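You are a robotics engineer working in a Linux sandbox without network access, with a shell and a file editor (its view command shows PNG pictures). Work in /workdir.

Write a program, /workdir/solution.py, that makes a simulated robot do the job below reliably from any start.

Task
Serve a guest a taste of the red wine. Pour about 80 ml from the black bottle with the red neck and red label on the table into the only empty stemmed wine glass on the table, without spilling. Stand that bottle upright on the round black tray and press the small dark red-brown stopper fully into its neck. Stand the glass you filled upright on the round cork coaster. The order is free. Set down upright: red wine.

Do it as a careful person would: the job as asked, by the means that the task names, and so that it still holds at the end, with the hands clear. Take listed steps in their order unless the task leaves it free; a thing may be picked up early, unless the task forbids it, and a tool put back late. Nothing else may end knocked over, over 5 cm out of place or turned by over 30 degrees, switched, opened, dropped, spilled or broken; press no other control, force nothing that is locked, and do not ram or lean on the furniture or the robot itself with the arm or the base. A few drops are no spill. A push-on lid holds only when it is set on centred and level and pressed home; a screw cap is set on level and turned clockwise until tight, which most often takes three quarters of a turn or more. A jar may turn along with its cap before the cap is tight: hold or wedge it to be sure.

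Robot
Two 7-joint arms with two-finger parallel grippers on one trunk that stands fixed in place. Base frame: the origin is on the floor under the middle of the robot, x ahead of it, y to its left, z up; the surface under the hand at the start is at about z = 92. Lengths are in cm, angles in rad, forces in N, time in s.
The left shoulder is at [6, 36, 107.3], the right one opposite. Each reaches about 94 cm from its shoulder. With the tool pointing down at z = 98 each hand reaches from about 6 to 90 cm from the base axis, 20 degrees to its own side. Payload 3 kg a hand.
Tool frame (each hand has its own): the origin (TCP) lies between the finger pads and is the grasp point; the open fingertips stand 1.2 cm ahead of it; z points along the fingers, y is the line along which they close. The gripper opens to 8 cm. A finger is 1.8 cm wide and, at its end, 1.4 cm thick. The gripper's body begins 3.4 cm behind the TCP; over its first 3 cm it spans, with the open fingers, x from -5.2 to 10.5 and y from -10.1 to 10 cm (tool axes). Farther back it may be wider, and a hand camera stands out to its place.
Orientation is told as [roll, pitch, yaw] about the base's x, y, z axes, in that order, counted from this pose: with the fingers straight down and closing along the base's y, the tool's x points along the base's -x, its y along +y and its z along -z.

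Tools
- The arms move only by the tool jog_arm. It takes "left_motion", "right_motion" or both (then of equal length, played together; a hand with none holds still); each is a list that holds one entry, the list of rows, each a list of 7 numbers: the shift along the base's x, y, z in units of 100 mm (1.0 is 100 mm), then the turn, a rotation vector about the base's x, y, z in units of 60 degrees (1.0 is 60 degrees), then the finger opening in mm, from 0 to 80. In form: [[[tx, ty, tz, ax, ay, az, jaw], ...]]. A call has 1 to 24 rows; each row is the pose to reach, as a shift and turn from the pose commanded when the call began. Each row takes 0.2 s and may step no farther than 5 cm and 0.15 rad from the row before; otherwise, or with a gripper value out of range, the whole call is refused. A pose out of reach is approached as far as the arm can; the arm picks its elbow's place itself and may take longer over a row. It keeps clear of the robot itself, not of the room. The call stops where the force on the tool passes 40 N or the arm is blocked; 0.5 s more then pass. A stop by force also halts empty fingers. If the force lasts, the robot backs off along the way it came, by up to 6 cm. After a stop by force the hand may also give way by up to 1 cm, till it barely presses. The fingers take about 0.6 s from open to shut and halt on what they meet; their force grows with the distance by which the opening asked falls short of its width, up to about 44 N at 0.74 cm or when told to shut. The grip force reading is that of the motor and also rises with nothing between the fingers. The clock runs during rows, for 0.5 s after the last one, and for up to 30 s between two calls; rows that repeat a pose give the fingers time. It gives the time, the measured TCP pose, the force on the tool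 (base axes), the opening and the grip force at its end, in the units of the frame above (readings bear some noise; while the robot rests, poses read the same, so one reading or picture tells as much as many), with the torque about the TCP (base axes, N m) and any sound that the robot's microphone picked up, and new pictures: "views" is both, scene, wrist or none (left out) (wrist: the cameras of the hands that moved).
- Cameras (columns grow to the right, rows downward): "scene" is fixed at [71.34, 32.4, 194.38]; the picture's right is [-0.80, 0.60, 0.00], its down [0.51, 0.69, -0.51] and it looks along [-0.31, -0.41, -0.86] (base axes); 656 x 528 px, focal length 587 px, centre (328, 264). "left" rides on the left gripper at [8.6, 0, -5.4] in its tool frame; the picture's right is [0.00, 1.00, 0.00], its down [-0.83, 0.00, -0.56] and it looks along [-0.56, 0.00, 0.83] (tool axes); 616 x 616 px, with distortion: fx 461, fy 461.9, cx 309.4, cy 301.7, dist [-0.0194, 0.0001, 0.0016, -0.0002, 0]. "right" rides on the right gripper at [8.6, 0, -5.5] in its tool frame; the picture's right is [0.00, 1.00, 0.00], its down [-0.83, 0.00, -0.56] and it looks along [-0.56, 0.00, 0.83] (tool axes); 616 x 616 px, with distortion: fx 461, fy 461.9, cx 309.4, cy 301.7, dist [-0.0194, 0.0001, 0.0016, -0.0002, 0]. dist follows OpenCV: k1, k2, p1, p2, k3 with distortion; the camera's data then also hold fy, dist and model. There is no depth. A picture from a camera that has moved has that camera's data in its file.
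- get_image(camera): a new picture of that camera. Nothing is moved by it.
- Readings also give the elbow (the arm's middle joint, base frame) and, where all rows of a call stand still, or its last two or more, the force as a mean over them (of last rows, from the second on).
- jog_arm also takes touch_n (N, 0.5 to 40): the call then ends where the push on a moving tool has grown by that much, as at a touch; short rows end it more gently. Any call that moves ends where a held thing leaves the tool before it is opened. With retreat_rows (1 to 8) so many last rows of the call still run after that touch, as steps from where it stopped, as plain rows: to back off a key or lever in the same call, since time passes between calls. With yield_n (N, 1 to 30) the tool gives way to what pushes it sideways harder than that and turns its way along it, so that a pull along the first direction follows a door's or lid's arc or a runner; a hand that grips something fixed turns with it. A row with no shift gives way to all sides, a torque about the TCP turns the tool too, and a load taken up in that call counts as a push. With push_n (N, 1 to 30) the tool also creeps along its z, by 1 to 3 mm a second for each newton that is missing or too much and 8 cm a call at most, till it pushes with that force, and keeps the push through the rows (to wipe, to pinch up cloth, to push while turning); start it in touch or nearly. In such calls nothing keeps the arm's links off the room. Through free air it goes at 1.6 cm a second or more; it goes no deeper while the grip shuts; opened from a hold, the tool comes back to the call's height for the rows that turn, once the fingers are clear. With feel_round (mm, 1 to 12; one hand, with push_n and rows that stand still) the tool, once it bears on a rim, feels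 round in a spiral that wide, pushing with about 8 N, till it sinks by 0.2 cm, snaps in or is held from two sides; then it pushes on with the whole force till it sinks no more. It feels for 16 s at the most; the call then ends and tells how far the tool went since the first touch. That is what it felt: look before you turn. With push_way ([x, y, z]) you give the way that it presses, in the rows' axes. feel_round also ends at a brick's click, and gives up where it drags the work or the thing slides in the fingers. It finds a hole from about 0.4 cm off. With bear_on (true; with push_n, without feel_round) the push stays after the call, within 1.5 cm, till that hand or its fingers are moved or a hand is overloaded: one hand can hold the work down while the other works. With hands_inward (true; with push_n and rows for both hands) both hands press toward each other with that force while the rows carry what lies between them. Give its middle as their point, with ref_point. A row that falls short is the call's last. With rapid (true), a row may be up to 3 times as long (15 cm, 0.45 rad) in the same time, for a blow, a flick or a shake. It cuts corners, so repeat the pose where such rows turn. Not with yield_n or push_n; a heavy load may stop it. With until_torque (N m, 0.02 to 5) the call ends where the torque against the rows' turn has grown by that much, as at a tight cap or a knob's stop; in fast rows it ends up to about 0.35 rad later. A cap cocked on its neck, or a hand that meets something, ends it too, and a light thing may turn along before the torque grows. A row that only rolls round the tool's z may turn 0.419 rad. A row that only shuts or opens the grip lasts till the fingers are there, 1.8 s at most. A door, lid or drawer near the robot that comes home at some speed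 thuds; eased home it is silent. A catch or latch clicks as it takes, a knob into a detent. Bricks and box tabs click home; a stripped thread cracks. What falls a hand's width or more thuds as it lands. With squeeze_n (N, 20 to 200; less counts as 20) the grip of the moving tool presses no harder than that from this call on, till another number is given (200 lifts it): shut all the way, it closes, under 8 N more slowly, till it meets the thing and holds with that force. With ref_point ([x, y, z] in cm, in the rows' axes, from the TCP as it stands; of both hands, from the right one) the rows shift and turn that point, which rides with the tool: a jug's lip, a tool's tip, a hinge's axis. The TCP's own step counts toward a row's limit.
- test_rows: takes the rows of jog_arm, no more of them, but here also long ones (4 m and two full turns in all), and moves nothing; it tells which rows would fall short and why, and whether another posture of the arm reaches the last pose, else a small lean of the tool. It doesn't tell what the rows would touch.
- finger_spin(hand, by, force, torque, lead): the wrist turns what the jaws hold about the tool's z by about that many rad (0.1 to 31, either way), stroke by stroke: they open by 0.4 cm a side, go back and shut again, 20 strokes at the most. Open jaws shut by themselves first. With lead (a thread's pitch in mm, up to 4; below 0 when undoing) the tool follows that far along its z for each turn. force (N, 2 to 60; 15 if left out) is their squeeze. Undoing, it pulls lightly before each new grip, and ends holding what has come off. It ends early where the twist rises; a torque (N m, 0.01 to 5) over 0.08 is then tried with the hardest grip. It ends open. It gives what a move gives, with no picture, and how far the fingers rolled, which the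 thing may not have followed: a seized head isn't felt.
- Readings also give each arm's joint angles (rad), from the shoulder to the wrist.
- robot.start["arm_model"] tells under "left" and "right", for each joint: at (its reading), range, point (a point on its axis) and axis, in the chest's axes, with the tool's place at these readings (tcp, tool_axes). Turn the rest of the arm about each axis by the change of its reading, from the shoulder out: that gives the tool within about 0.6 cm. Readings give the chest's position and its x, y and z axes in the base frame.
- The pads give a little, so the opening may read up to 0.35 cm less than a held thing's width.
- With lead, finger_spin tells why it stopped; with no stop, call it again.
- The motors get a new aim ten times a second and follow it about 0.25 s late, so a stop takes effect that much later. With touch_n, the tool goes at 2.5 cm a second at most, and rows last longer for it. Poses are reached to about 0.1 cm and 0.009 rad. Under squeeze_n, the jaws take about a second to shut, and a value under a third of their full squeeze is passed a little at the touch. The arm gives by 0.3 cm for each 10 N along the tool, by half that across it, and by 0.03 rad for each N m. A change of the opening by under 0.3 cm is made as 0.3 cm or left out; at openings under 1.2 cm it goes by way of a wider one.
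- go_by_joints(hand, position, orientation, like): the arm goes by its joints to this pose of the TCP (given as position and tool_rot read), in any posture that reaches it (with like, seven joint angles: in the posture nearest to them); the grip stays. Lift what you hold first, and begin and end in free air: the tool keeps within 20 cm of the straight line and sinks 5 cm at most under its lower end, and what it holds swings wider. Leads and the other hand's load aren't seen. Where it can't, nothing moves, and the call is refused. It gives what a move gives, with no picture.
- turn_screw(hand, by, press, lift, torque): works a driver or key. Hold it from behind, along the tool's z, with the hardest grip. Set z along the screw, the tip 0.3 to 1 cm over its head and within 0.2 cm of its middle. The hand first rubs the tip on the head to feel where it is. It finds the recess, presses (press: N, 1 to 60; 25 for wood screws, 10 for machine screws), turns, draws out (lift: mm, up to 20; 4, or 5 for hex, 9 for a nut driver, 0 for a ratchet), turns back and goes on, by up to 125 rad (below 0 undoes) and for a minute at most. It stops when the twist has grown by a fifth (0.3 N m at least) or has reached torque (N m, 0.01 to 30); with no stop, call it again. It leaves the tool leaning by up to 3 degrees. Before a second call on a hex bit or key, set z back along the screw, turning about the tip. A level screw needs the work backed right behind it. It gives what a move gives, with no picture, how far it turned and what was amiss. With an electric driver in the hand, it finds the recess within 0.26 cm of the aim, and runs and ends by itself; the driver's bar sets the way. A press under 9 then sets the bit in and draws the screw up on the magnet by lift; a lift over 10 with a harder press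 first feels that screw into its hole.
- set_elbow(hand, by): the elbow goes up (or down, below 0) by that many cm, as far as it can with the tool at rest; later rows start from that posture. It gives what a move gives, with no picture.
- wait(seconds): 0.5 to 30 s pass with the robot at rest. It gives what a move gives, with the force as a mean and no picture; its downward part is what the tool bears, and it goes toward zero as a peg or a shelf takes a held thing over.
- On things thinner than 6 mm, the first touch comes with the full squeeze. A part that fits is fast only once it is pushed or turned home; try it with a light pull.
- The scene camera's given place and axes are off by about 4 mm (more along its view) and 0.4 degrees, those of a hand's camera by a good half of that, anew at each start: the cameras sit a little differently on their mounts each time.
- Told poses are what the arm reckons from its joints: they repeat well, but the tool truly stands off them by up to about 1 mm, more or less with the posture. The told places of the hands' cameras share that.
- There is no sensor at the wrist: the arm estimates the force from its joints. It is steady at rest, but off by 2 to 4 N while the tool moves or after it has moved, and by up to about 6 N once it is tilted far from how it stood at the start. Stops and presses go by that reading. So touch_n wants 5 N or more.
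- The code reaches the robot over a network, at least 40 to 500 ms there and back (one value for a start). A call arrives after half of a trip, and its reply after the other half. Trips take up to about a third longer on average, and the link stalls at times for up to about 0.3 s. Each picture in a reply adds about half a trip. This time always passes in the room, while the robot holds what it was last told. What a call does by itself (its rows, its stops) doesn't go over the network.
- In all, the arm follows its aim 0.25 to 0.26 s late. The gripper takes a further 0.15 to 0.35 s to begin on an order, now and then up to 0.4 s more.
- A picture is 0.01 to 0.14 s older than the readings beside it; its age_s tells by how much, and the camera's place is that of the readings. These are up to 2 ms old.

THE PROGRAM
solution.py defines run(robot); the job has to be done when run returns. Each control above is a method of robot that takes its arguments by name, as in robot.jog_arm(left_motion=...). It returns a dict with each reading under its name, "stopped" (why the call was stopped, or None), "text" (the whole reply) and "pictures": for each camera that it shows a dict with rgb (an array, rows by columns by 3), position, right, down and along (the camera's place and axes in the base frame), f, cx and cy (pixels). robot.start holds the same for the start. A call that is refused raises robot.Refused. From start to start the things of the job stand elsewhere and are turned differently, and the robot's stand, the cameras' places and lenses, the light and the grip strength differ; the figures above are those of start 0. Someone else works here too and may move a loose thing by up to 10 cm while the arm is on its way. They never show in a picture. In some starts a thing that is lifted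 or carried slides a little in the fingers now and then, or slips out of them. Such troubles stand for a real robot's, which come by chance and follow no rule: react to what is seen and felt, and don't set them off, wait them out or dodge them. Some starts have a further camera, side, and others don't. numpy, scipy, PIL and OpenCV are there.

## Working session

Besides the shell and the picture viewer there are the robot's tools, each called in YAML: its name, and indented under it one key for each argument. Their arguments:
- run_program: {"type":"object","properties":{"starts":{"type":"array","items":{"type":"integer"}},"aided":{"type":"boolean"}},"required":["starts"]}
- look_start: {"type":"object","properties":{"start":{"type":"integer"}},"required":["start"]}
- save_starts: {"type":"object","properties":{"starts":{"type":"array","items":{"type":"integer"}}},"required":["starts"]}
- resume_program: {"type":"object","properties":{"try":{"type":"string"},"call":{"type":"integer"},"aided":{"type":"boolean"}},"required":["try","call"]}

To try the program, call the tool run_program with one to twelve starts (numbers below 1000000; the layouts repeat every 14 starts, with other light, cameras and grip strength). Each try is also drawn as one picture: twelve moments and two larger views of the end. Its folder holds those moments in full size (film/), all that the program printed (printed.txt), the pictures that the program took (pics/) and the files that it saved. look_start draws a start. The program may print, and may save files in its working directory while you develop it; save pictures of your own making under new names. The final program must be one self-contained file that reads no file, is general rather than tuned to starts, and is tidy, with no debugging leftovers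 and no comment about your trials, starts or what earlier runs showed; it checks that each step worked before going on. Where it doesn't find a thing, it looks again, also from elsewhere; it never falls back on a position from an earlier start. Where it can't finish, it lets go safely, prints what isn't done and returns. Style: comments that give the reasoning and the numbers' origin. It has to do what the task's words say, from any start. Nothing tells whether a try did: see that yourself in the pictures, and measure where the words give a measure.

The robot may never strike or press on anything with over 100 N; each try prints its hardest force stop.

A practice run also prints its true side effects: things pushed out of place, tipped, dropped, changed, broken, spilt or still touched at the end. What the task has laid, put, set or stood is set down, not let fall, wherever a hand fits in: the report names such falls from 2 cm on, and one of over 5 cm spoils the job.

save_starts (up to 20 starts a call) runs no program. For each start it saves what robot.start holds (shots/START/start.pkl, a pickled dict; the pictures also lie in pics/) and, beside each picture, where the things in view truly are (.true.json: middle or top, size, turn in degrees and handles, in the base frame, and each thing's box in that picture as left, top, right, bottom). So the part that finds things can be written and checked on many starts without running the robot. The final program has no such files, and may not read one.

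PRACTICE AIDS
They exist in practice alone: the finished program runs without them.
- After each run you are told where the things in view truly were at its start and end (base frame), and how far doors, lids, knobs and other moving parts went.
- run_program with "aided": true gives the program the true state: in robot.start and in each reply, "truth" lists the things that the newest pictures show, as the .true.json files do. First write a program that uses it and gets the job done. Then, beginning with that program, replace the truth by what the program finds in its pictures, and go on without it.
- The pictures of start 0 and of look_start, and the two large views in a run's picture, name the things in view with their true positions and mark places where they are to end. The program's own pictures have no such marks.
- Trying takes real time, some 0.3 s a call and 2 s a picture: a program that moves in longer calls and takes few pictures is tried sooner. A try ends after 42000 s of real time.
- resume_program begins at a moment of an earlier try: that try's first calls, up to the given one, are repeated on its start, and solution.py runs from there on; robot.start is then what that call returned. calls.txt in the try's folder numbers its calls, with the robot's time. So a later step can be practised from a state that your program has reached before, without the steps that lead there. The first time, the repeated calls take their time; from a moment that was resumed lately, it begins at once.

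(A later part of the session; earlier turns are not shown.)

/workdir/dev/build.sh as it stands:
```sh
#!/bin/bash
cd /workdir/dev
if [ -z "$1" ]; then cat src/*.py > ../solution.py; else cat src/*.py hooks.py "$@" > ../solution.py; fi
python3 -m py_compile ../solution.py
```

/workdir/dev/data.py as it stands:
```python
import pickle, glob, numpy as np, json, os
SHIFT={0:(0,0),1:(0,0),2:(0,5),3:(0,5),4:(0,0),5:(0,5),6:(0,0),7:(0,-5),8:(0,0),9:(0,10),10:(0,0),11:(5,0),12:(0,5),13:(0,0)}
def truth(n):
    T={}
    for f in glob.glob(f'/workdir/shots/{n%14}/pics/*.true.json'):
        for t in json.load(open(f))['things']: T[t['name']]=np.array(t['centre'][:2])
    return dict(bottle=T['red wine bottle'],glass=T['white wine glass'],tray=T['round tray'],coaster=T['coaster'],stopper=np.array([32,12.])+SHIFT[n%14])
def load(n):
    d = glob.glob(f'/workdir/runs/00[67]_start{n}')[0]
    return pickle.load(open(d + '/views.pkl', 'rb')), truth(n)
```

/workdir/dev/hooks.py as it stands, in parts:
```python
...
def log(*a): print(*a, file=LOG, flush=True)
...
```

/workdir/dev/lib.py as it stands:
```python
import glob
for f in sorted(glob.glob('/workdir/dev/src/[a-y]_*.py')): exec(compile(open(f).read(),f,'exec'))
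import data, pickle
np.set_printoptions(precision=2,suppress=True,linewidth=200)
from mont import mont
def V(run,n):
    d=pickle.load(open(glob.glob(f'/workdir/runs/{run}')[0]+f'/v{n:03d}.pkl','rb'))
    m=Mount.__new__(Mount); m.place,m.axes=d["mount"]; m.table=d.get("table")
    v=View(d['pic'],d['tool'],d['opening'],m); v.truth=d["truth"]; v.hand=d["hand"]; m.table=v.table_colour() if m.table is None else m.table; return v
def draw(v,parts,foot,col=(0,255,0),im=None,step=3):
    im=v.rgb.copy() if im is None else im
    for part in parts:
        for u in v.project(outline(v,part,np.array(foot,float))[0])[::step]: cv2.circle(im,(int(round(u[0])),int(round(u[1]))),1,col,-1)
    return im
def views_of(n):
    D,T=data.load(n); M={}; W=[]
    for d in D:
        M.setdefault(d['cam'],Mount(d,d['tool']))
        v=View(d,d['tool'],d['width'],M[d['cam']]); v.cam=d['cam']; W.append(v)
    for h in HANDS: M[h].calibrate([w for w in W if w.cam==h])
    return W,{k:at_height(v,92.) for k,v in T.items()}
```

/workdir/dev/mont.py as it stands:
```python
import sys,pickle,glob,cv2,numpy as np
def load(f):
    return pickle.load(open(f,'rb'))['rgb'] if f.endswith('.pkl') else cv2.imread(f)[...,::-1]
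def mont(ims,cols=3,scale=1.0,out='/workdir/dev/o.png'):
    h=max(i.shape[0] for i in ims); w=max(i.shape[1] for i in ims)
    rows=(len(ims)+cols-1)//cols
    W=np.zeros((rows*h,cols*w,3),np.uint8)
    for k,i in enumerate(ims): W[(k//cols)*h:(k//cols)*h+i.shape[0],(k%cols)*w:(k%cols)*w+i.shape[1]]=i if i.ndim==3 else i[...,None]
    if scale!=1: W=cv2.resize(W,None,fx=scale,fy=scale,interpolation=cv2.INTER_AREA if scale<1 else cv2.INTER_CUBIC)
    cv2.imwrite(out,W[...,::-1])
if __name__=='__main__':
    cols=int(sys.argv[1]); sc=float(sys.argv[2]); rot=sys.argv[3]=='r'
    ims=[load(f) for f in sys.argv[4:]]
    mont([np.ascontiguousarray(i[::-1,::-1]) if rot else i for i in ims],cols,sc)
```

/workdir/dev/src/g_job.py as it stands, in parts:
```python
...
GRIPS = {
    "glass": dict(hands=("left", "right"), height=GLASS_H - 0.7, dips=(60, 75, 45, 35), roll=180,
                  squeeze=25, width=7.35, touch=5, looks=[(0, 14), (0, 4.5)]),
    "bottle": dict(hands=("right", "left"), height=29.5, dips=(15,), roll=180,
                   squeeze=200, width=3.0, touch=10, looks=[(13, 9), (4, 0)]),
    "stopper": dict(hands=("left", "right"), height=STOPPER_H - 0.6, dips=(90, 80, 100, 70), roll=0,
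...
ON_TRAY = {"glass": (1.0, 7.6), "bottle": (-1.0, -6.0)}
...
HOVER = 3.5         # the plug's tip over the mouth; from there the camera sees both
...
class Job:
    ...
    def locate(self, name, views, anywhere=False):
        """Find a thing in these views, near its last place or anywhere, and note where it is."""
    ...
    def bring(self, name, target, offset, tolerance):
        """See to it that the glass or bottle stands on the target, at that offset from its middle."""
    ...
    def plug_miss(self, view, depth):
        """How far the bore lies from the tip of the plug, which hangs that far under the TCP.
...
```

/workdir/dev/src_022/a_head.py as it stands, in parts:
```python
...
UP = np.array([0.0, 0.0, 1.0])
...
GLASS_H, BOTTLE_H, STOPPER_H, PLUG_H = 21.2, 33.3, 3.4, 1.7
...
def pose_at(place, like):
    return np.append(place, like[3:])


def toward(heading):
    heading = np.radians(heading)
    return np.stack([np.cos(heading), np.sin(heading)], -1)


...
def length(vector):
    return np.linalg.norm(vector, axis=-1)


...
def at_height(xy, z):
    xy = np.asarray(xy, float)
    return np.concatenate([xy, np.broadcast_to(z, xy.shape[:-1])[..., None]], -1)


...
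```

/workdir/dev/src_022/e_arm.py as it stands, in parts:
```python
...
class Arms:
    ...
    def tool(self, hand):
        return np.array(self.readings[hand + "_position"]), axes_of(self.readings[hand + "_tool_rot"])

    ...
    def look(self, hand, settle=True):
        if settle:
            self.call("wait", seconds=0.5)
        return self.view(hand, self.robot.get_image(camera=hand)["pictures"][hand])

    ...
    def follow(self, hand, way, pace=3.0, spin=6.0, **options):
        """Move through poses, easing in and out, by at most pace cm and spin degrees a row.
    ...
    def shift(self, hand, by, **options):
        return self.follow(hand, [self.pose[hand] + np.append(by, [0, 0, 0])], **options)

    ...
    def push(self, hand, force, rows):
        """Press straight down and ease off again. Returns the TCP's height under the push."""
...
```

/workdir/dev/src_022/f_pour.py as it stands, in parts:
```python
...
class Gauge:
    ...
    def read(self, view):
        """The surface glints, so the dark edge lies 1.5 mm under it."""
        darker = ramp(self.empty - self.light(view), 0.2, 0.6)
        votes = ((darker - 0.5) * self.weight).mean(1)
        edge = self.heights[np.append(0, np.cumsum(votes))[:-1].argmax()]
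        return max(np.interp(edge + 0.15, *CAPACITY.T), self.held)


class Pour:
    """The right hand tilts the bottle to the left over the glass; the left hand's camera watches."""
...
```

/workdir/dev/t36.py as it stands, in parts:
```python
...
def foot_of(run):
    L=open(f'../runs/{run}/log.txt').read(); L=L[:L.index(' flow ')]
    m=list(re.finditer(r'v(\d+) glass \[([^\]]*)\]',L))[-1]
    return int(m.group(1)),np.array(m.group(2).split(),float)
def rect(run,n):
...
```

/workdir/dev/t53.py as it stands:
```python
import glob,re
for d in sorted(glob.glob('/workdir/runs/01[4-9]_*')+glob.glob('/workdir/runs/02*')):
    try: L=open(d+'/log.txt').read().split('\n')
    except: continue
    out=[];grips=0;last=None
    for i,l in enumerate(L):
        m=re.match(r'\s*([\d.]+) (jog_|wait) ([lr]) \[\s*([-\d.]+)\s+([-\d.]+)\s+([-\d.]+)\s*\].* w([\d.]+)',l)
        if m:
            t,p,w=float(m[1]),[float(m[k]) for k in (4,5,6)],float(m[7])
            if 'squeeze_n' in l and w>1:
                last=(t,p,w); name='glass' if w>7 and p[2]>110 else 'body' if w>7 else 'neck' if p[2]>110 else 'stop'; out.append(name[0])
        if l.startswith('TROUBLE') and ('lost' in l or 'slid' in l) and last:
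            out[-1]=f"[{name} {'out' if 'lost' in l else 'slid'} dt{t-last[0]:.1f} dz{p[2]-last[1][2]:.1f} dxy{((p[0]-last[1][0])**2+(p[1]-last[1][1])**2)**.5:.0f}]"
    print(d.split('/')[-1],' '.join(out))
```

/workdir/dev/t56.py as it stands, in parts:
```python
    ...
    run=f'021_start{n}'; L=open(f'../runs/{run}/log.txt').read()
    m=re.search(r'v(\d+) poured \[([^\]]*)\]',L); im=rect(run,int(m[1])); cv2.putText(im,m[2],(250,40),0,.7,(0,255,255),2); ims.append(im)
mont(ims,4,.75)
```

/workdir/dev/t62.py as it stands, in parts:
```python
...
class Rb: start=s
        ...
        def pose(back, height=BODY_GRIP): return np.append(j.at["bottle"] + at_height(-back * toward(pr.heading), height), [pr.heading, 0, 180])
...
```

```bash
cd /workdir/dev; cat t36.py; python3 t53.py | tail -42; python3 - <<'EOF'
from t36 import *
ims=[]
for n in range(42,54):
    run=f'024_start{n}'; L=open(f'../runs/{run}/log.txt').read()
    m=list(re.finditer(r'v(\d+) poured \[([^\]]*)\]',L))[-1]; im=rect(run,int(m[1])); cv2.putText(im,f'{n}: {m[2]}',(200,40),0,.7,(0,255,255),2); ims.append(im)
mont(ims,4,.75)
EOF
```

```text
from lib import *
import sys,re
def foot_of(run):
    L=open(f'../runs/{run}/log.txt').read(); L=L[:L.index(' flow ')]
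    m=list(re.finditer(r'v(\d+) glass \[([^\]]*)\]',L))[-1]
    return int(m.group(1)),np.array(m.group(2).split(),float)
def rect(run,n):
    v=V(run,n); t=foot_of(run)[1]
    across = at_height(toward(bearing(t - v.eye) + 90), 0.0)
    H=np.arange(14.5,8.5,-0.0125); X=np.arange(-5,5,0.0125*1.4)
    P=t+H[:,None,None]*UP+X[None,:,None]*across
    im=sample(v.rgb,v.project(P)).copy()
    im=(255*(im/255.)**0.6).astype(np.uint8)
    for h in np.arange(9,14.1,.5):
        r=int((14.5-h)/0.0125); im[r,:20]=(0,255,0); im[r,-20:]=(0,255,0); cv2.putText(im,str(h),(22,r+4),0,.4,(0,255,0))
    cv2.putText(im,f'{run} {n} eye {v.eye[2]-t[2]:.2f}',(100,15),0,.5,(0,255,255))
    return im
if __name__=='__main__':
    mont([rect(*a) for a in (('019_start0',30),('019_start0',71),('019_start0',72),('019_start11',30),('019_start11',72),('019_start11',73))],3)
020_start7 g n s [stop out dt1.2 dz2.5 dxy0] [stop out dt22.9 dz32.7 dxy18]
020_start9 g n s
021_start28 n [glass out dt1.9 dz4.2 dxy0] g b s g n
021_start29 g n b s g n
021_start30 g n b s g n
021_start32 g n b s g g n
021_start33 g n b s g n
021_start34 g n b s g n
021_start36 g [neck slid dt1.9 dz4.5 dxy0] n b s g n
021_start37 g g n b s g n
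021_start38 n g b s g n
021_start39 g n b s g
021_start40 g n b [stop out dt1.8 dz4.4 dxy0] s g n
021_start41 [glass out dt1.9 dz3.6 dxy0] g n b [stop out dt2.1 dz4.3 dxy0] s g n
022_start0 n g s g n n
022_start1 g n s s s s s g n
022_start11 g n s s s s g g n
022_start12 g n s s s s s g n
022_start4 g n s g n s s s s s s s
022_start5 g n s g n
022_start7 g n s s s s g n
022_start9 g n s s s s s g n
023_start0 n g b s [glass out dt1.9 dz4.1 dxy0] g n
023_start10 [neck slid dt2.3 dz4.2 dxy0] n g b [stop out dt1.9 dz4.2 dxy0] s g n
023_start13 g [neck slid dt2.7 dz4.4 dxy0] [neck slid dt2.2 dz4.4 dxy0] n b s g n
023_start2 g n b s g n
023_start3 g n b s g n
023_start5 g n b s g n
023_start6 g n b [stop out dt3.9 dz9.3 dxy0] s [glass out dt1.8 dz3.9 dxy0] g n
023_start9 g n b s g n
024_start42 [neck slid dt3.1 dz4.6 dxy0] n g b [stop out dt8.0 dz37.1 dxy0] s s s [stop out dt31.5 dz32.4 dxy21] g [neck slid dt1.6 dz1.8 dxy0] n [neck slid dt1.6 dz2.5 dxy0] n
024_start43 [glass out dt1.6 dz4.0 dxy0] g n b s g n
024_start44 g n b s g n
024_start45 g [neck slid dt1.9 dz4.5 dxy0] n b s g n
024_start46 g n b s g n
024_start47 g n b [stop out dt4.0 dz10.0 dxy0] s s s [glass out dt1.8 dz3.8 dxy0] [glass out dt1.8 dz4.0 dxy0] g n
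024_start48 g n b s g n
024_start49 g n b s g n
024_start50 g [neck slid dt2.3 dz4.5 dxy0] n b s g [neck slid dt1.5 dz1.8 dxy0] n
024_start51 g n b s g n
024_start52 n g b s g n
024_start53 g [neck slid dt2.2 dz4.5 dxy0] n b s g n
```

View /workdir/dev/o.png

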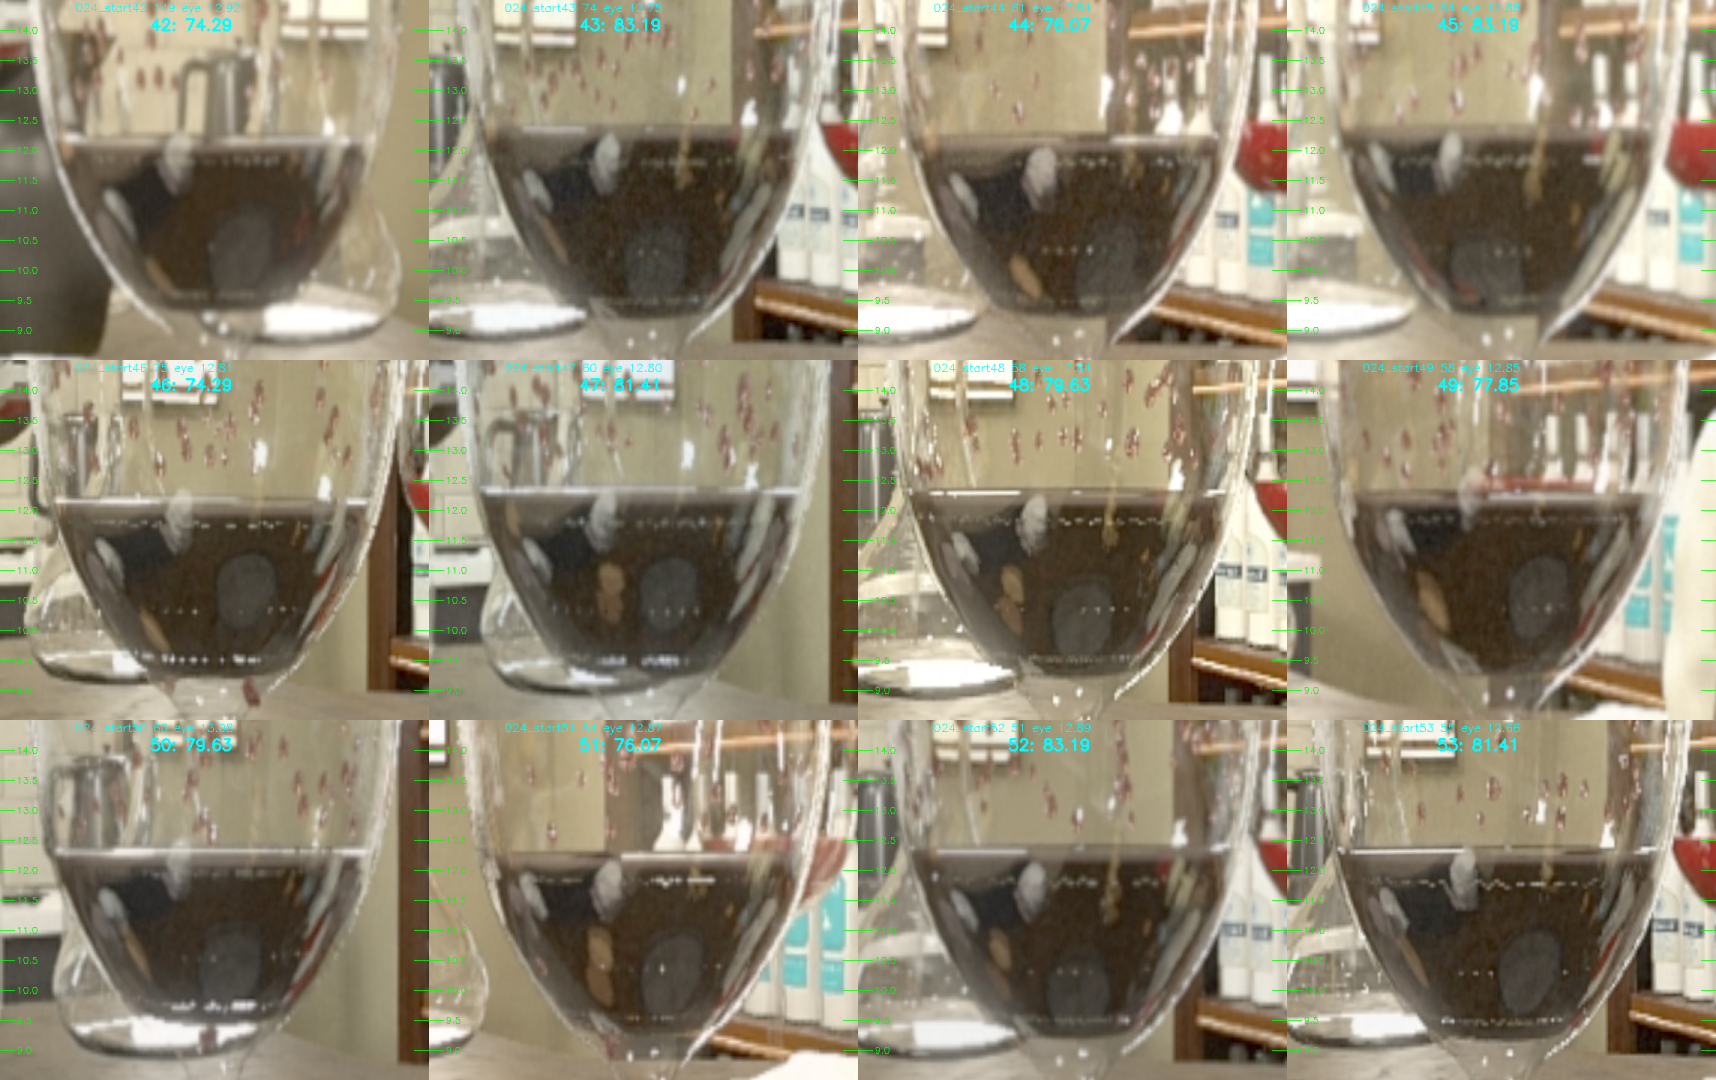

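```bash
cd /workdir/dev; for s in 46 48; do grep -B8 -A8 'pushed \[2' ../runs/024_start$s/log.txt | cut -c1-150 | head -40; echo; done; python3 - <<'EOF'
from lib import *
import re
ims=[]
for run in ('024_start42','024_start46','024_start48'):
    L=open(f'../runs/{run}/log.txt').read()
    n=int(re.search(r'v(\d+) plug',L)[1])
    for k in (n,n+1):
        im=V(run,k).rgb[290:616,130:490]; im=(255*(im/255.)**0.7).astype(np.uint8); im=cv2.resize(im,None,fx=1.6,fy=1.6,interpolation=cv2.INTER_CUBIC); cv2.putText(im,f'{run} {k}',(10,20),0,.6,(0,255,0)); ims.append(im)
mont(ims[::2]+ims[1::2],3)
EOF
```

```text
 374.6 jog_ l [ 51.81   7.46 129.01] q[ 0.6 -0.  -0.   1.5  0.   1.6  0.3] F[-1. -1. -0.] w3.19 {'touch_n': 6}   
 375.7 jog_ l [ 51.81   7.45 129.01] q[ 0.6 -0.  -0.   1.5  0.   1.6  0.3] F[-1. -1. -0.] w3.19    
 376.7 jog_ l [ 51.9   7.4 129. ] q[ 0.6 -0.  -0.   1.5  0.   1.6  0.3] F[-2. -1. -0.] w3.19    
 377.7 jog_ l [ 51.89   7.41 129.01] q[ 0.6 -0.  -0.   1.5  0.   1.6  0.3] F[-2. -1. -0.] w3.19    
 378.6 jog_ l [ 51.81   7.3  129.  ] q[ 0.6 -0.  -0.   1.5  0.   1.6  0.3] F[-2. -0. -0.] w3.19    
 382.3 jog_ l [ 51.73   7.43 128.25] q[ 0.6 -0.1 -0.   1.6  0.   1.6  0.2] F[-1.  1. 30.] w3.19 {'push_n': 30}   
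 383.3 jog_ l [ 51.84   7.4  128.29] q[ 0.6 -0.  -0.   1.6  0.   1.6  0.3] F[-1.  0.  1.] w3.19    
   v084 sag [-0.17] score 0.482 
   v084 pushed [2.55 0.08] score 0.000 
 387.4 jog_ l [ 51.77   7.41 126.06] q[ 0.6 -0.1 -0.   1.7 -0.   1.5  0.3] F[ 0.  0. 22.] w3.19 {'push_n': 30}   [('heard', 'snap')]
 388.4 jog_ l [ 51.81   7.39 126.06] q[ 0.6 -0.1 -0.   1.6 -0.   1.5  0.3] F[ 0. -0.  2.] w3.19    
   v085 sag [-0.8] score 0.428 
   v085 pushed [0.36 1.64] score 1.000 
 390.7 jog_ l [ 51.78   7.37 126.07] q[ 0.6 -0.1 -0.   1.6 -0.   1.5  0.3] F[0. 0. 0.] w8.0    
 392.1 jog_ l [ 51.75   7.38 130.6 ] q[ 0.6 -0.  -0.   1.5 -0.   1.7  0.3] F[-1. -0. -1.] w8.0    
 394.1 jog_ l [ 51.74   7.4  130.63] q[ 0.6 -0.  -0.   1.5 -0.   1.7  0.3] F[-1. -0. -1.] w0.0    
 398.4 jog_ l [ 51.75   7.4  128.59] q[ 0.6 -0.  -0.   1.6 -0.   1.6  0.3] F[-3. -1. 30.] w0.0 {'push_n': 30}   

 267.4 jog_ l [ 52.35   1.83 129.03] q[ 0.6  0.1  0.   1.4 -0.   1.7  0.3] F[-1. -0. -0.] w3.18 {'touch_n': 6}   
 268.3 jog_ l [ 52.34   1.84 129.03] q[ 0.6  0.1  0.   1.4 -0.   1.7  0.3] F[-1. -0. -0.] w3.18    
 269.3 jog_ l [ 52.4    1.97 129.02] q[ 0.6  0.1  0.   1.4 -0.   1.7  0.3] F[ 0.  1. -1.] w3.18    
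 270.2 jog_ l [ 52.42   1.85 129.  ] q[ 0.6  0.1  0.   1.4 -0.   1.7  0.3] F[0. 1. 0.] w3.18    
 271.1 jog_ l [ 52.28   1.91 129.02] q[ 0.6  0.1  0.   1.4 -0.   1.7  0.3] F[1. 0. 1.] w3.18    
 274.6 jog_ l [ 52.21   1.9  128.43] q[ 0.6  0.1  0.   1.4 -0.   1.6  0.3] F[ 1. -0. 30.] w3.18 {'push_n': 30}   
 275.5 jog_ l [ 52.25   1.89 128.43] q[ 0.6  0.1  0.   1.4 -0.   1.6  0.3] F[ 0. -1.  3.] w3.18    
   v067 sag [0.04] score 0.545 
   v067 pushed [2.73 0.11] score 0.000 
 279.4 jog_ l [ 52.24   1.9  128.41] q[ 0.6  0.1  0.   1.4 -0.   1.6  0.3] F[-0. -1. 29.] w3.18 {'push_n': 30}   
 280.3 jog_ l [ 52.27   1.9  128.43] q[ 0.6  0.1  0.   1.4 -0.   1.6  0.3] F[ 1. -2.  4.] w3.18    
   v068 sag [0.04] score 0.498 
   v068 pushed [2.71 0.13] score 0.000 
 282.6 jog_ l [ 52.3    1.91 131.71] q[ 0.6  0.1  0.   1.3 -0.   1.7  0.3] F[ 1.  0. -1.] w3.18    
   v069 bottle [52.29  1.93 92.4 ] score 0.170 
   v069 plug [-0.17  0.07 -2.71  0.17 -0.05] score 0.000 
 286.2 jog_ l [ 52.42   1.86 129.85] q[ 0.6  0.1  0.   1.3 -0.   1.7  0.3] F[-0. -2.  1.] w3.18 {'touch_n': 6}   
 287.7 jog_ l [ 52.5    1.86 128.89] q[ 0.6  0.1  0.   1.4 -0.   1.7  0.3] F[-2. -1. -0.] w3.18 {'touch_n': 6}   
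 291.2 jog_ l [ 52.41   1.91 126.65] q[ 0.6  0.1  0.   1.5 -0.   1.6  0.3] F[-2. -0. 31.] w3.18 {'push_n': 30}   [('heard', 'snap')]
 292.2 jog_ l [ 52.49   1.89 126.66] q[ 0.6  0.1  0.   1.5 -0.   1.6  0.3] F[-2. -1.  1.] w3.18    
   v070 sag [-0.1] score 0.627 
```

View /workdir/dev/o.png

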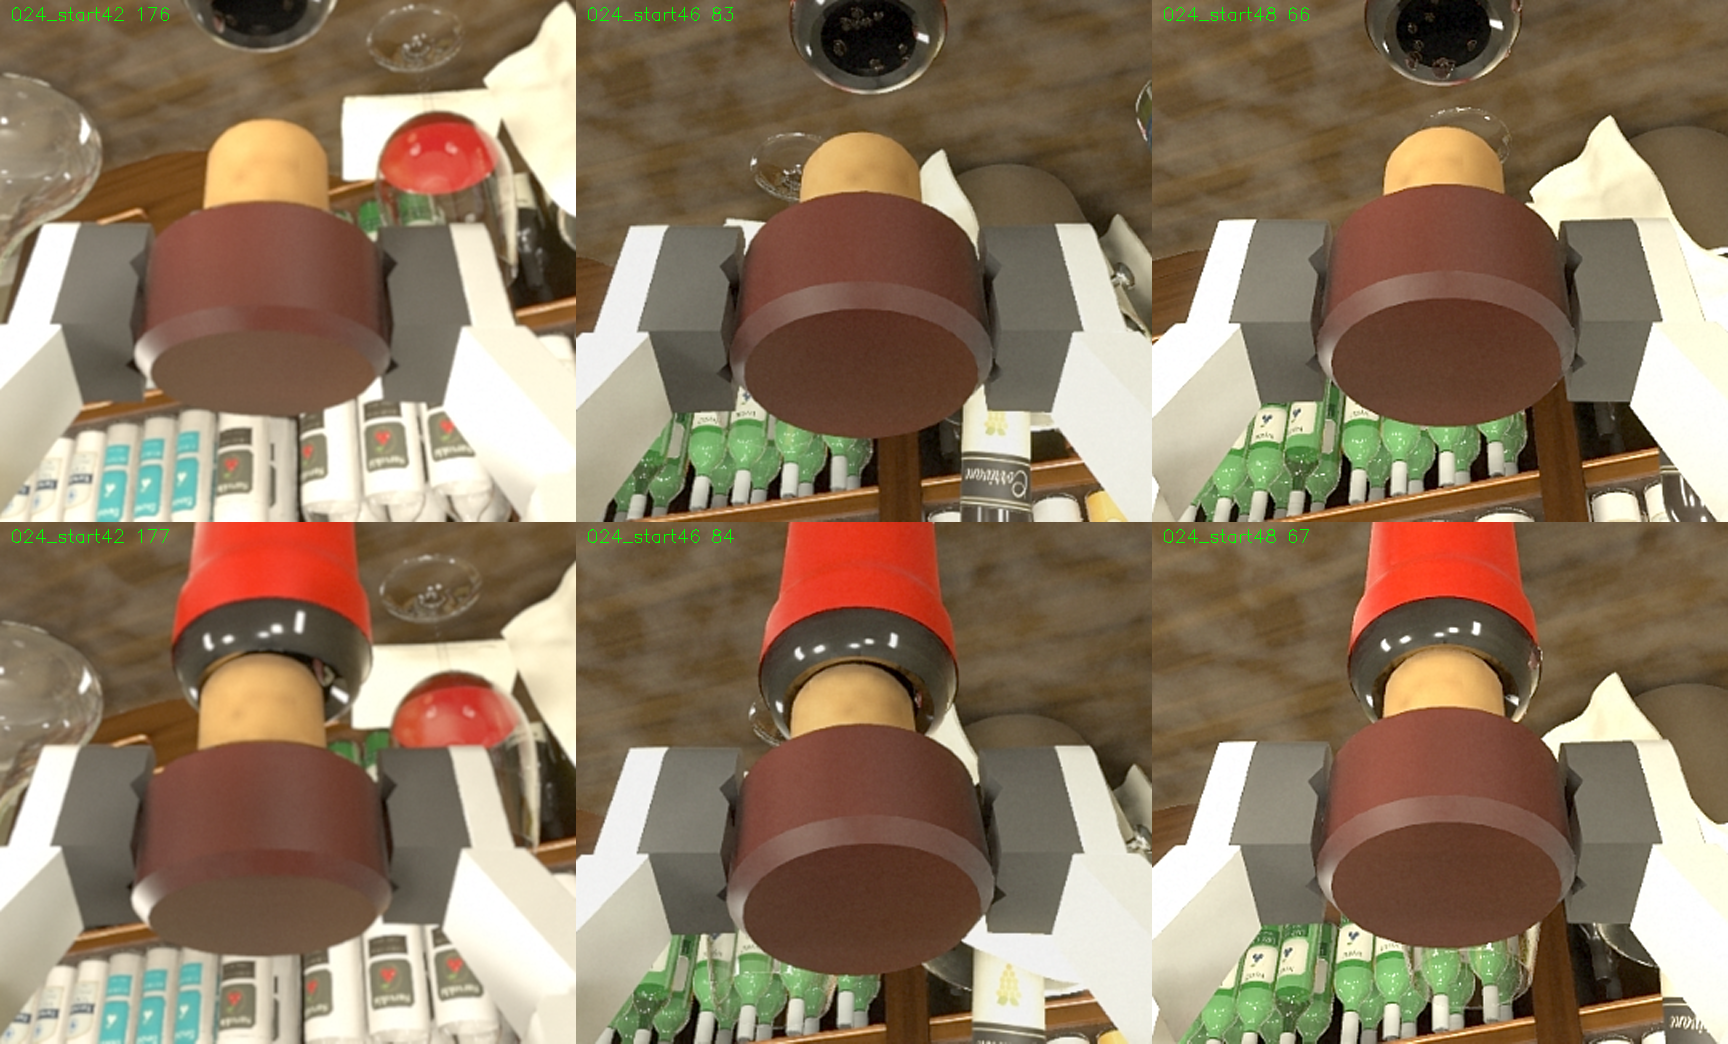

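```bash
cd /workdir/dev; cat > z6.py <<'EOF'

# probe the neck lightly at known offsets
def serve(self):
    if not self.dry:
        pour = Pour(self); ahead, left = ON_TRAY['bottle']
        self.bring('bottle', "tray", ahead * toward(pour.heading) + left * toward(pour.heading + 90), 1.2)
    self.dry = True
Job.serve = serve
Job.deliver = lambda self: None
_insert = Job.insert
def insert(self, hand):
    arms, height = self.arms, GRIPS["stopper"]["height"]
    lip = self.at["bottle"][2] + BOTTLE_H; snaps = arms.snaps
    for k, r in enumerate((0.25, 0.18, 0.18, 0.12, 0.12, 0.06, 0, 0, 0)):
        view = arms.look(hand)
        self.locate("bottle", [view])
        aimed = view.tool[0][:2] + self.plug_miss(view, height)
        xy = aimed + r * toward(137.0 * k)
        arms.follow(hand, [pose_at(at_height(xy, lip + height + 1.3), arms.pose[hand])], pace=1.0, touch_n=6)
        arms.follow(hand, [pose_at(at_height(xy, lip + height + 0.5), arms.pose[hand])], pace=0.4, touch_n=6)
        p0 = arms.tool(hand)[0][:2] - aimed; f0 = arms.readings[hand + '_wrist_force'][2]
        level = arms.push(hand, 8, 8)
        p1 = arms.tool(hand)[0][:2] - aimed
        sag = self.sag(hand)
        log('PROBE', r, p0, p1, 'off %.2f' % length(p1), 'sunk %.2f' % (height - (level - lip)), 'sag %.2f' % sag, f0, arms.snaps - snaps)
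        if height - (level - lip) > 0.7: break
        arms.shift(hand, HOVER * UP, pace=1.0)
    else: return _insert(self, hand)
    arms.push(hand, 30, 14)
Job.insert = insert
EOF
./build.sh z6.py
```

```text
(no output)
```

run_program:
  starts: [42,46,48,2,10,7]
  aided: true

```text
start 42: the program ran to its end; ended at 331 s after 184 calls; force stops 0; side effects: none; picture: runs/025_start42/film.png
truly, at the start (base frame, cm): red wine bottle middle [71.6, -8.0, 108.6], turned -160.0 degrees; white wine glass middle [73.3, 3.6, 102.6], turned -91.0 degrees; round tray middle [50.3, 2.2, 93.2], turned -88.0 degrees; coaster middle [27.5, -27.7, 92.3], turned 16.0 degrees
truly, at the end (base frame, cm): red wine bottle middle [48.8, -3.8, 109.0], turned -147.0 degrees; white wine glass middle [73.3, 3.6, 102.6], turned -91.0 degrees; round tray middle [50.3, 2.2, 93.2], turned -88.0 degrees; coaster middle [27.5, -27.7, 92.3], turned 16.0 degrees; red wine stopper middle [48.8, -3.8, 125.6], turned -84.0 degrees
Trouble: the bottle slid 2.3 cm through the fingers.
Not done: pouring 80 ml (the glass holds 0 ml).
Not done: standing the glass on the coaster.

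start 46: the program ran to its end; ended at 209 s after 109 calls; force stops 0; side effects: none; picture: runs/025_start46/film.png
truly, at the start (base frame, cm): red wine bottle middle [75.7, -30.0, 108.6], turned 93.0 degrees; white wine glass middle [66.1, -11.9, 102.6], turned -97.0 degrees; round tray middle [52.1, 13.6, 93.2], turned -7.0 degrees; coaster middle [32.8, -25.3, 92.3], turned 139.0 degrees; red wine stopper middle [32.0, 12.0, 93.7], turned -90.0 degrees
truly, at the end (base frame, cm): red wine bottle middle [51.8, 7.4, 109.0], turned 161.0 degrees; white wine glass middle [66.1, -11.9, 102.6], turned -97.0 degrees; round tray middle [52.1, 13.6, 93.2], turned -7.0 degrees; coaster middle [32.8, -25.3, 92.3], turned 139.0 degrees; red wine stopper middle [51.8, 7.4, 125.6], turned -94.0 degrees
Not done: pouring 80 ml (the glass holds 0 ml).
Not done: standing the glass on the coaster.

start 48: the program ran to its end; ended at 217 s after 125 calls; force stops 0; side effects: none; picture: runs/025_start48/film.png
truly, at the start (base frame, cm): red wine bottle middle [66.5, -16.3, 108.6], turned -115.0 degrees; white wine glass middle [74.1, 15.4, 102.6], turned 90.0 degrees; round tray middle [53.3, 8.0, 93.2], turned -90.0 degrees; coaster middle [25.7, -5.0, 92.3], turned -57.0 degrees; dark chocolate middle [52.1, -24.9, 93.3], turned 109.0 degrees; dark chocolate middle [50.9, -27.9, 93.3], turned -157.0 degrees; dark chocolate middle [55.1, -26.1, 93.3], turned 23.0 degrees; dark chocolate middle [53.9, -29.1, 93.3], turned -66.0 degrees; small dish middle [53.0, -27.0, 93.0], turned -90.0 degrees
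truly, at the end (base frame, cm): red wine bottle middle [52.3, 1.9, 109.0], turned -95.0 degrees; white wine glass middle [74.1, 15.4, 102.6], turned 90.0 degrees; round tray middle [53.2, 8.0, 93.2], turned -90.0 degrees; coaster middle [25.7, -5.0, 92.3], turned -57.0 degrees; red wine stopper middle [52.3, 1.9, 125.6], turned -81.0 degrees
Not done: pouring 80 ml (the glass holds 0 ml).
Not done: standing the glass on the coaster.

start 2: the program ran to its end; ended at 252 s after 125 calls; force stops 0; side effects: none; picture: runs/025_start2/film.png
truly, at the start (base frame, cm): red wine bottle middle [72.9, -25.3, 108.6], turned 119.0 degrees; white wine glass middle [75.1, 23.5, 102.6], turned -114.0 degrees; round tray middle [53.3, 13.0, 93.2], turned -90.0 degrees; coaster middle [31.5, -9.4, 92.3], turned 16.0 degrees
truly, at the end (base frame, cm): red wine bottle middle [52.8, 6.8, 109.0], turned 168.0 degrees; white wine glass middle [75.1, 23.5, 102.6], turned -114.0 degrees; round tray middle [53.2, 13.0, 93.2], turned -90.0 degrees; coaster middle [31.5, -9.4, 92.3], turned 16.0 degrees; red wine stopper middle [52.8, 6.8, 125.6], turned -86.0 degrees
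Not done: pouring 80 ml (the glass holds 0 ml).
Not done: standing the glass on the coaster.

start 10: the program ran to its end; ended at 244 s after 133 calls; force stops 0; side effects: none; picture: runs/025_start10/film.png
truly, at the start (base frame, cm): red wine bottle middle [75.0, -1.8, 108.6], turned -163.0 degrees; white wine glass middle [74.5, 10.6, 102.6], turned 169.0 degrees; round tray middle [53.2, 8.0, 93.2], turned -90.0 degrees; coaster middle [25.9, -10.0, 92.3], turned 151.0 degrees; jar lid middle [51.2, 43.3, 98.1], turned -96.0 degrees; dark chocolate middle [52.1, -24.9, 93.3], turned 109.0 degrees; aroma jar middle [51.2, 43.3, 95.2], turned -96.0 degrees
truly, at the end (base frame, cm): red wine bottle middle [52.5, 2.2, 109.0], turned -150.0 degrees; white wine glass middle [74.5, 10.6, 102.6], turned 169.0 degrees; round tray middle [53.2, 8.0, 93.2], turned -90.0 degrees; coaster middle [25.9, -10.0, 92.3], turned 151.0 degrees; red wine stopper middle [52.5, 2.2, 125.6], turned -81.0 degrees
Not done: pouring 80 ml (the glass holds 0 ml).
Not done: standing the glass on the coaster.

start 7: the program ran to its end; ended at 170 s after 101 calls; force stops 0; side effects: none; picture: runs/025_start7/film.png
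truly, at the start (base frame, cm): red wine bottle middle [86.1, -34.3, 108.6], turned -3.0 degrees; white wine glass middle [63.9, -18.6, 102.6], turned -98.0 degrees; round tray middle [61.6, 7.7, 93.2], turned -92.0 degrees; coaster middle [37.1, -27.6, 92.3], turned -89.0 degrees
truly, at the end (base frame, cm): red wine bottle middle [60.1, 2.0, 109.0], turned 45.0 degrees; white wine glass middle [63.9, -18.6, 102.6], turned -98.0 degrees; round tray middle [61.6, 7.7, 93.2], turned -92.0 degrees; coaster middle [37.1, -27.6, 92.3], turned -89.0 degrees; red wine stopper middle [60.1, 2.0, 125.6], turned -73.0 degrees
Not done: pouring 80 ml (the glass holds 0 ml).
Not done: standing the glass on the coaster.
```

```bash
cd /workdir/runs; for d in 025_*; do echo $d; grep 'PROBE\|pushed\|proud' $d/log.txt; done; grep -v '\[\]' ../dev/t62.out; awk '{print $2}' ../dev/t62.out | sort | uniq -c
```

```text
025_start10
PROBE 0.25 [ 0.25 -0.02] [ 0.25 -0.02] off 0.26 sunk 0.00 sag -0.03 2.5 0
PROBE 0.18 [-0.09  0.15] [-0.09  0.21] off 0.23 sunk -0.03 sag -0.03 2.0 0
PROBE 0.18 [ 0.02 -0.13] [-0.03 -0.13] off 0.13 sunk -0.01 sag -0.03 1.1 0
PROBE 0.12 [0.08 0.07] [0.08 0.1 ] off 0.13 sunk -0.01 sag -0.03 2.0 0
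PROBE 0.12 [-0.08 -0.02] [-0.11  0.01] off 0.11 sunk 0.01 sag -0.03 1.7 0
PROBE 0.06 [ 0.1  -0.09] [ 0.07 -0.09] off 0.11 sunk 0.00 sag -0.03 0.6 0
PROBE 0 [ 0.04 -0.  ] [ 0.01 -0.01] off 0.01 sunk 0.01 sag -0.03 1.9 0
PROBE 0 [ 0.02 -0.03] [ 0.02 -0.04] off 0.04 sunk 0.86 sag -0.03 1.5 0
   v036 proud [-0.05] score 0.000 
025_start2
PROBE 0.25 [0.29 0.02] [ 0.24 -0.05] off 0.25 sunk 0.04 sag -0.03 1.8 0
PROBE 0.18 [-0.17  0.1 ] [-0.21  0.1 ] off 0.24 sunk 0.04 sag -0.03 1.1 0
PROBE 0.18 [ 0.   -0.21] [-0.01 -0.24] off 0.24 sunk 0.05 sag -0.03 0.1 0
PROBE 0.12 [-0.01  0.03] [0.01 0.03] off 0.03 sunk 0.07 sag -0.03 1.7 0
PROBE 0.12 [-0.12 -0.11] [-0.14 -0.06] off 0.15 sunk 0.04 sag -0.03 1.3 0
PROBE 0.06 [ 0.05 -0.01] [0.04 0.02] off 0.05 sunk 0.05 sag -0.03 0.9 0
PROBE 0 [-0.02 -0.02] [ 0.01 -0.05] off 0.05 sunk 0.84 sag -0.17 0.8 0
   v034 proud [0.08] score 0.000 
025_start42
PROBE 0.25 [ 0.24 -0.01] [ 0.24 -0.01] off 0.24 sunk -0.09 sag 0.11 2.0 0
PROBE 0.18 [-0.16  0.16] [-0.16  0.15] off 0.22 sunk -0.09 sag 0.04 2.0 0
PROBE 0.18 [ 0.02 -0.18] [ 0.03 -0.17] off 0.17 sunk -0.10 sag 0.04 1.7 0
PROBE 0.12 [0.04 0.09] [0.05 0.08] off 0.10 sunk -0.10 sag 0.04 2.0 0
PROBE 0.12 [-0.13 -0.07] [-0.12 -0.05] off 0.13 sunk -0.11 sag 0.04 1.9 0
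PROBE 0.06 [0.04 0.01] [ 0.03 -0.03] off 0.04 sunk -0.10 sag 0.04 1.1 0
PROBE 0 [-0.04  0.01] [-0.04 -0.02] off 0.04 sunk -0.09 sag 0.04 2.1 0
PROBE 0 [ 0.03 -0.05] [-0.01 -0.07] off 0.07 sunk -0.08 sag 0.04 2.9 0
PROBE 0 [ 0.05 -0.02] [ 0.05 -0.03] off 0.06 sunk -0.10 sag 0.04 1.8 0
   v045 pushed [ 2.86 -0.02] score 0.000 
   v046 pushed [ 2.86 -0.02] score 0.000 
   v048 pushed [1.13 1.71] score 1.000 
   v048 proud [0.02] score 0.000 
025_start46
PROBE 0.25 [ 0.2  -0.07] [ 0.22 -0.05] off 0.22 sunk -0.09 sag 0.11 0.2 0
PROBE 0.18 [-0.16  0.16] [-0.18  0.12] off 0.21 sunk -0.08 sag 0.11 0.1 0
PROBE 0.18 [ 0.01 -0.23] [-0.05 -0.21] off 0.22 sunk -0.06 sag 0.11 -1.2 0
PROBE 0.12 [0.08 0.1 ] [0.06 0.09] off 0.11 sunk -0.06 sag 0.11 0.2 0
PROBE 0.12 [-0.12 -0.03] [-0.1  -0.02] off 0.10 sunk 1.09 sag 0.04 0.5 0
   v030 proud [-0.03] score 0.000 
025_start48
PROBE 0.25 [0.31 0.03] [0.27 0.04] off 0.27 sunk 0.04 sag -0.03 0.6 0
PROBE 0.18 [-0.19  0.17] [-0.21  0.16] off 0.27 sunk 0.03 sag -0.03 0.6 0
PROBE 0.18 [ 0.02 -0.22] [-0.   -0.18] off 0.18 sunk 0.04 sag -0.03 0.2 0
PROBE 0.12 [0.13 0.16] [0.07 0.15] off 0.17 sunk 0.03 sag -0.03 0.7 0
PROBE 0.12 [-0.12 -0.06] [-0.18  0.  ] off 0.18 sunk 0.04 sag -0.03 -1.9 0
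PROBE 0.06 [ 0.08 -0.04] [ 0.07 -0.04] off 0.08 sunk 0.05 sag 0.04 -0.1 0
PROBE 0 [0.04 0.06] [-0.    0.05] off 0.05 sunk 1.59 sag 0.04 2.0 0
   v034 proud [-0.05] score 0.000 
025_start7
PROBE 0.25 [ 0.26 -0.01] [ 0.23 -0.05] off 0.23 sunk 0.02 sag 0.04 -0.7 0
PROBE 0.18 [-0.17  0.13] [-0.13  0.13] off 0.19 sunk 0.02 sag 0.04 -0.2 0
PROBE 0.18 [ 0.05 -0.28] [-0.   -0.22] off 0.22 sunk 0.04 sag 0.04 0.1 0
PROBE 0.12 [0.06 0.08] [-0.01  0.07] off 0.07 sunk 1.67 sag -0.17 0.1 0
   v028 proud [-0.03] score 0.000 
3 stopper [34. 27.] ['stopper']
5 stopper [31. 27.] ['stopper']
12 stopper [33. 27.] ['stopper']
8 glass [84. -0.] ['glass']
     48 bottle
     46 coaster
     37 glass
     51 stopper
     27 tray
```

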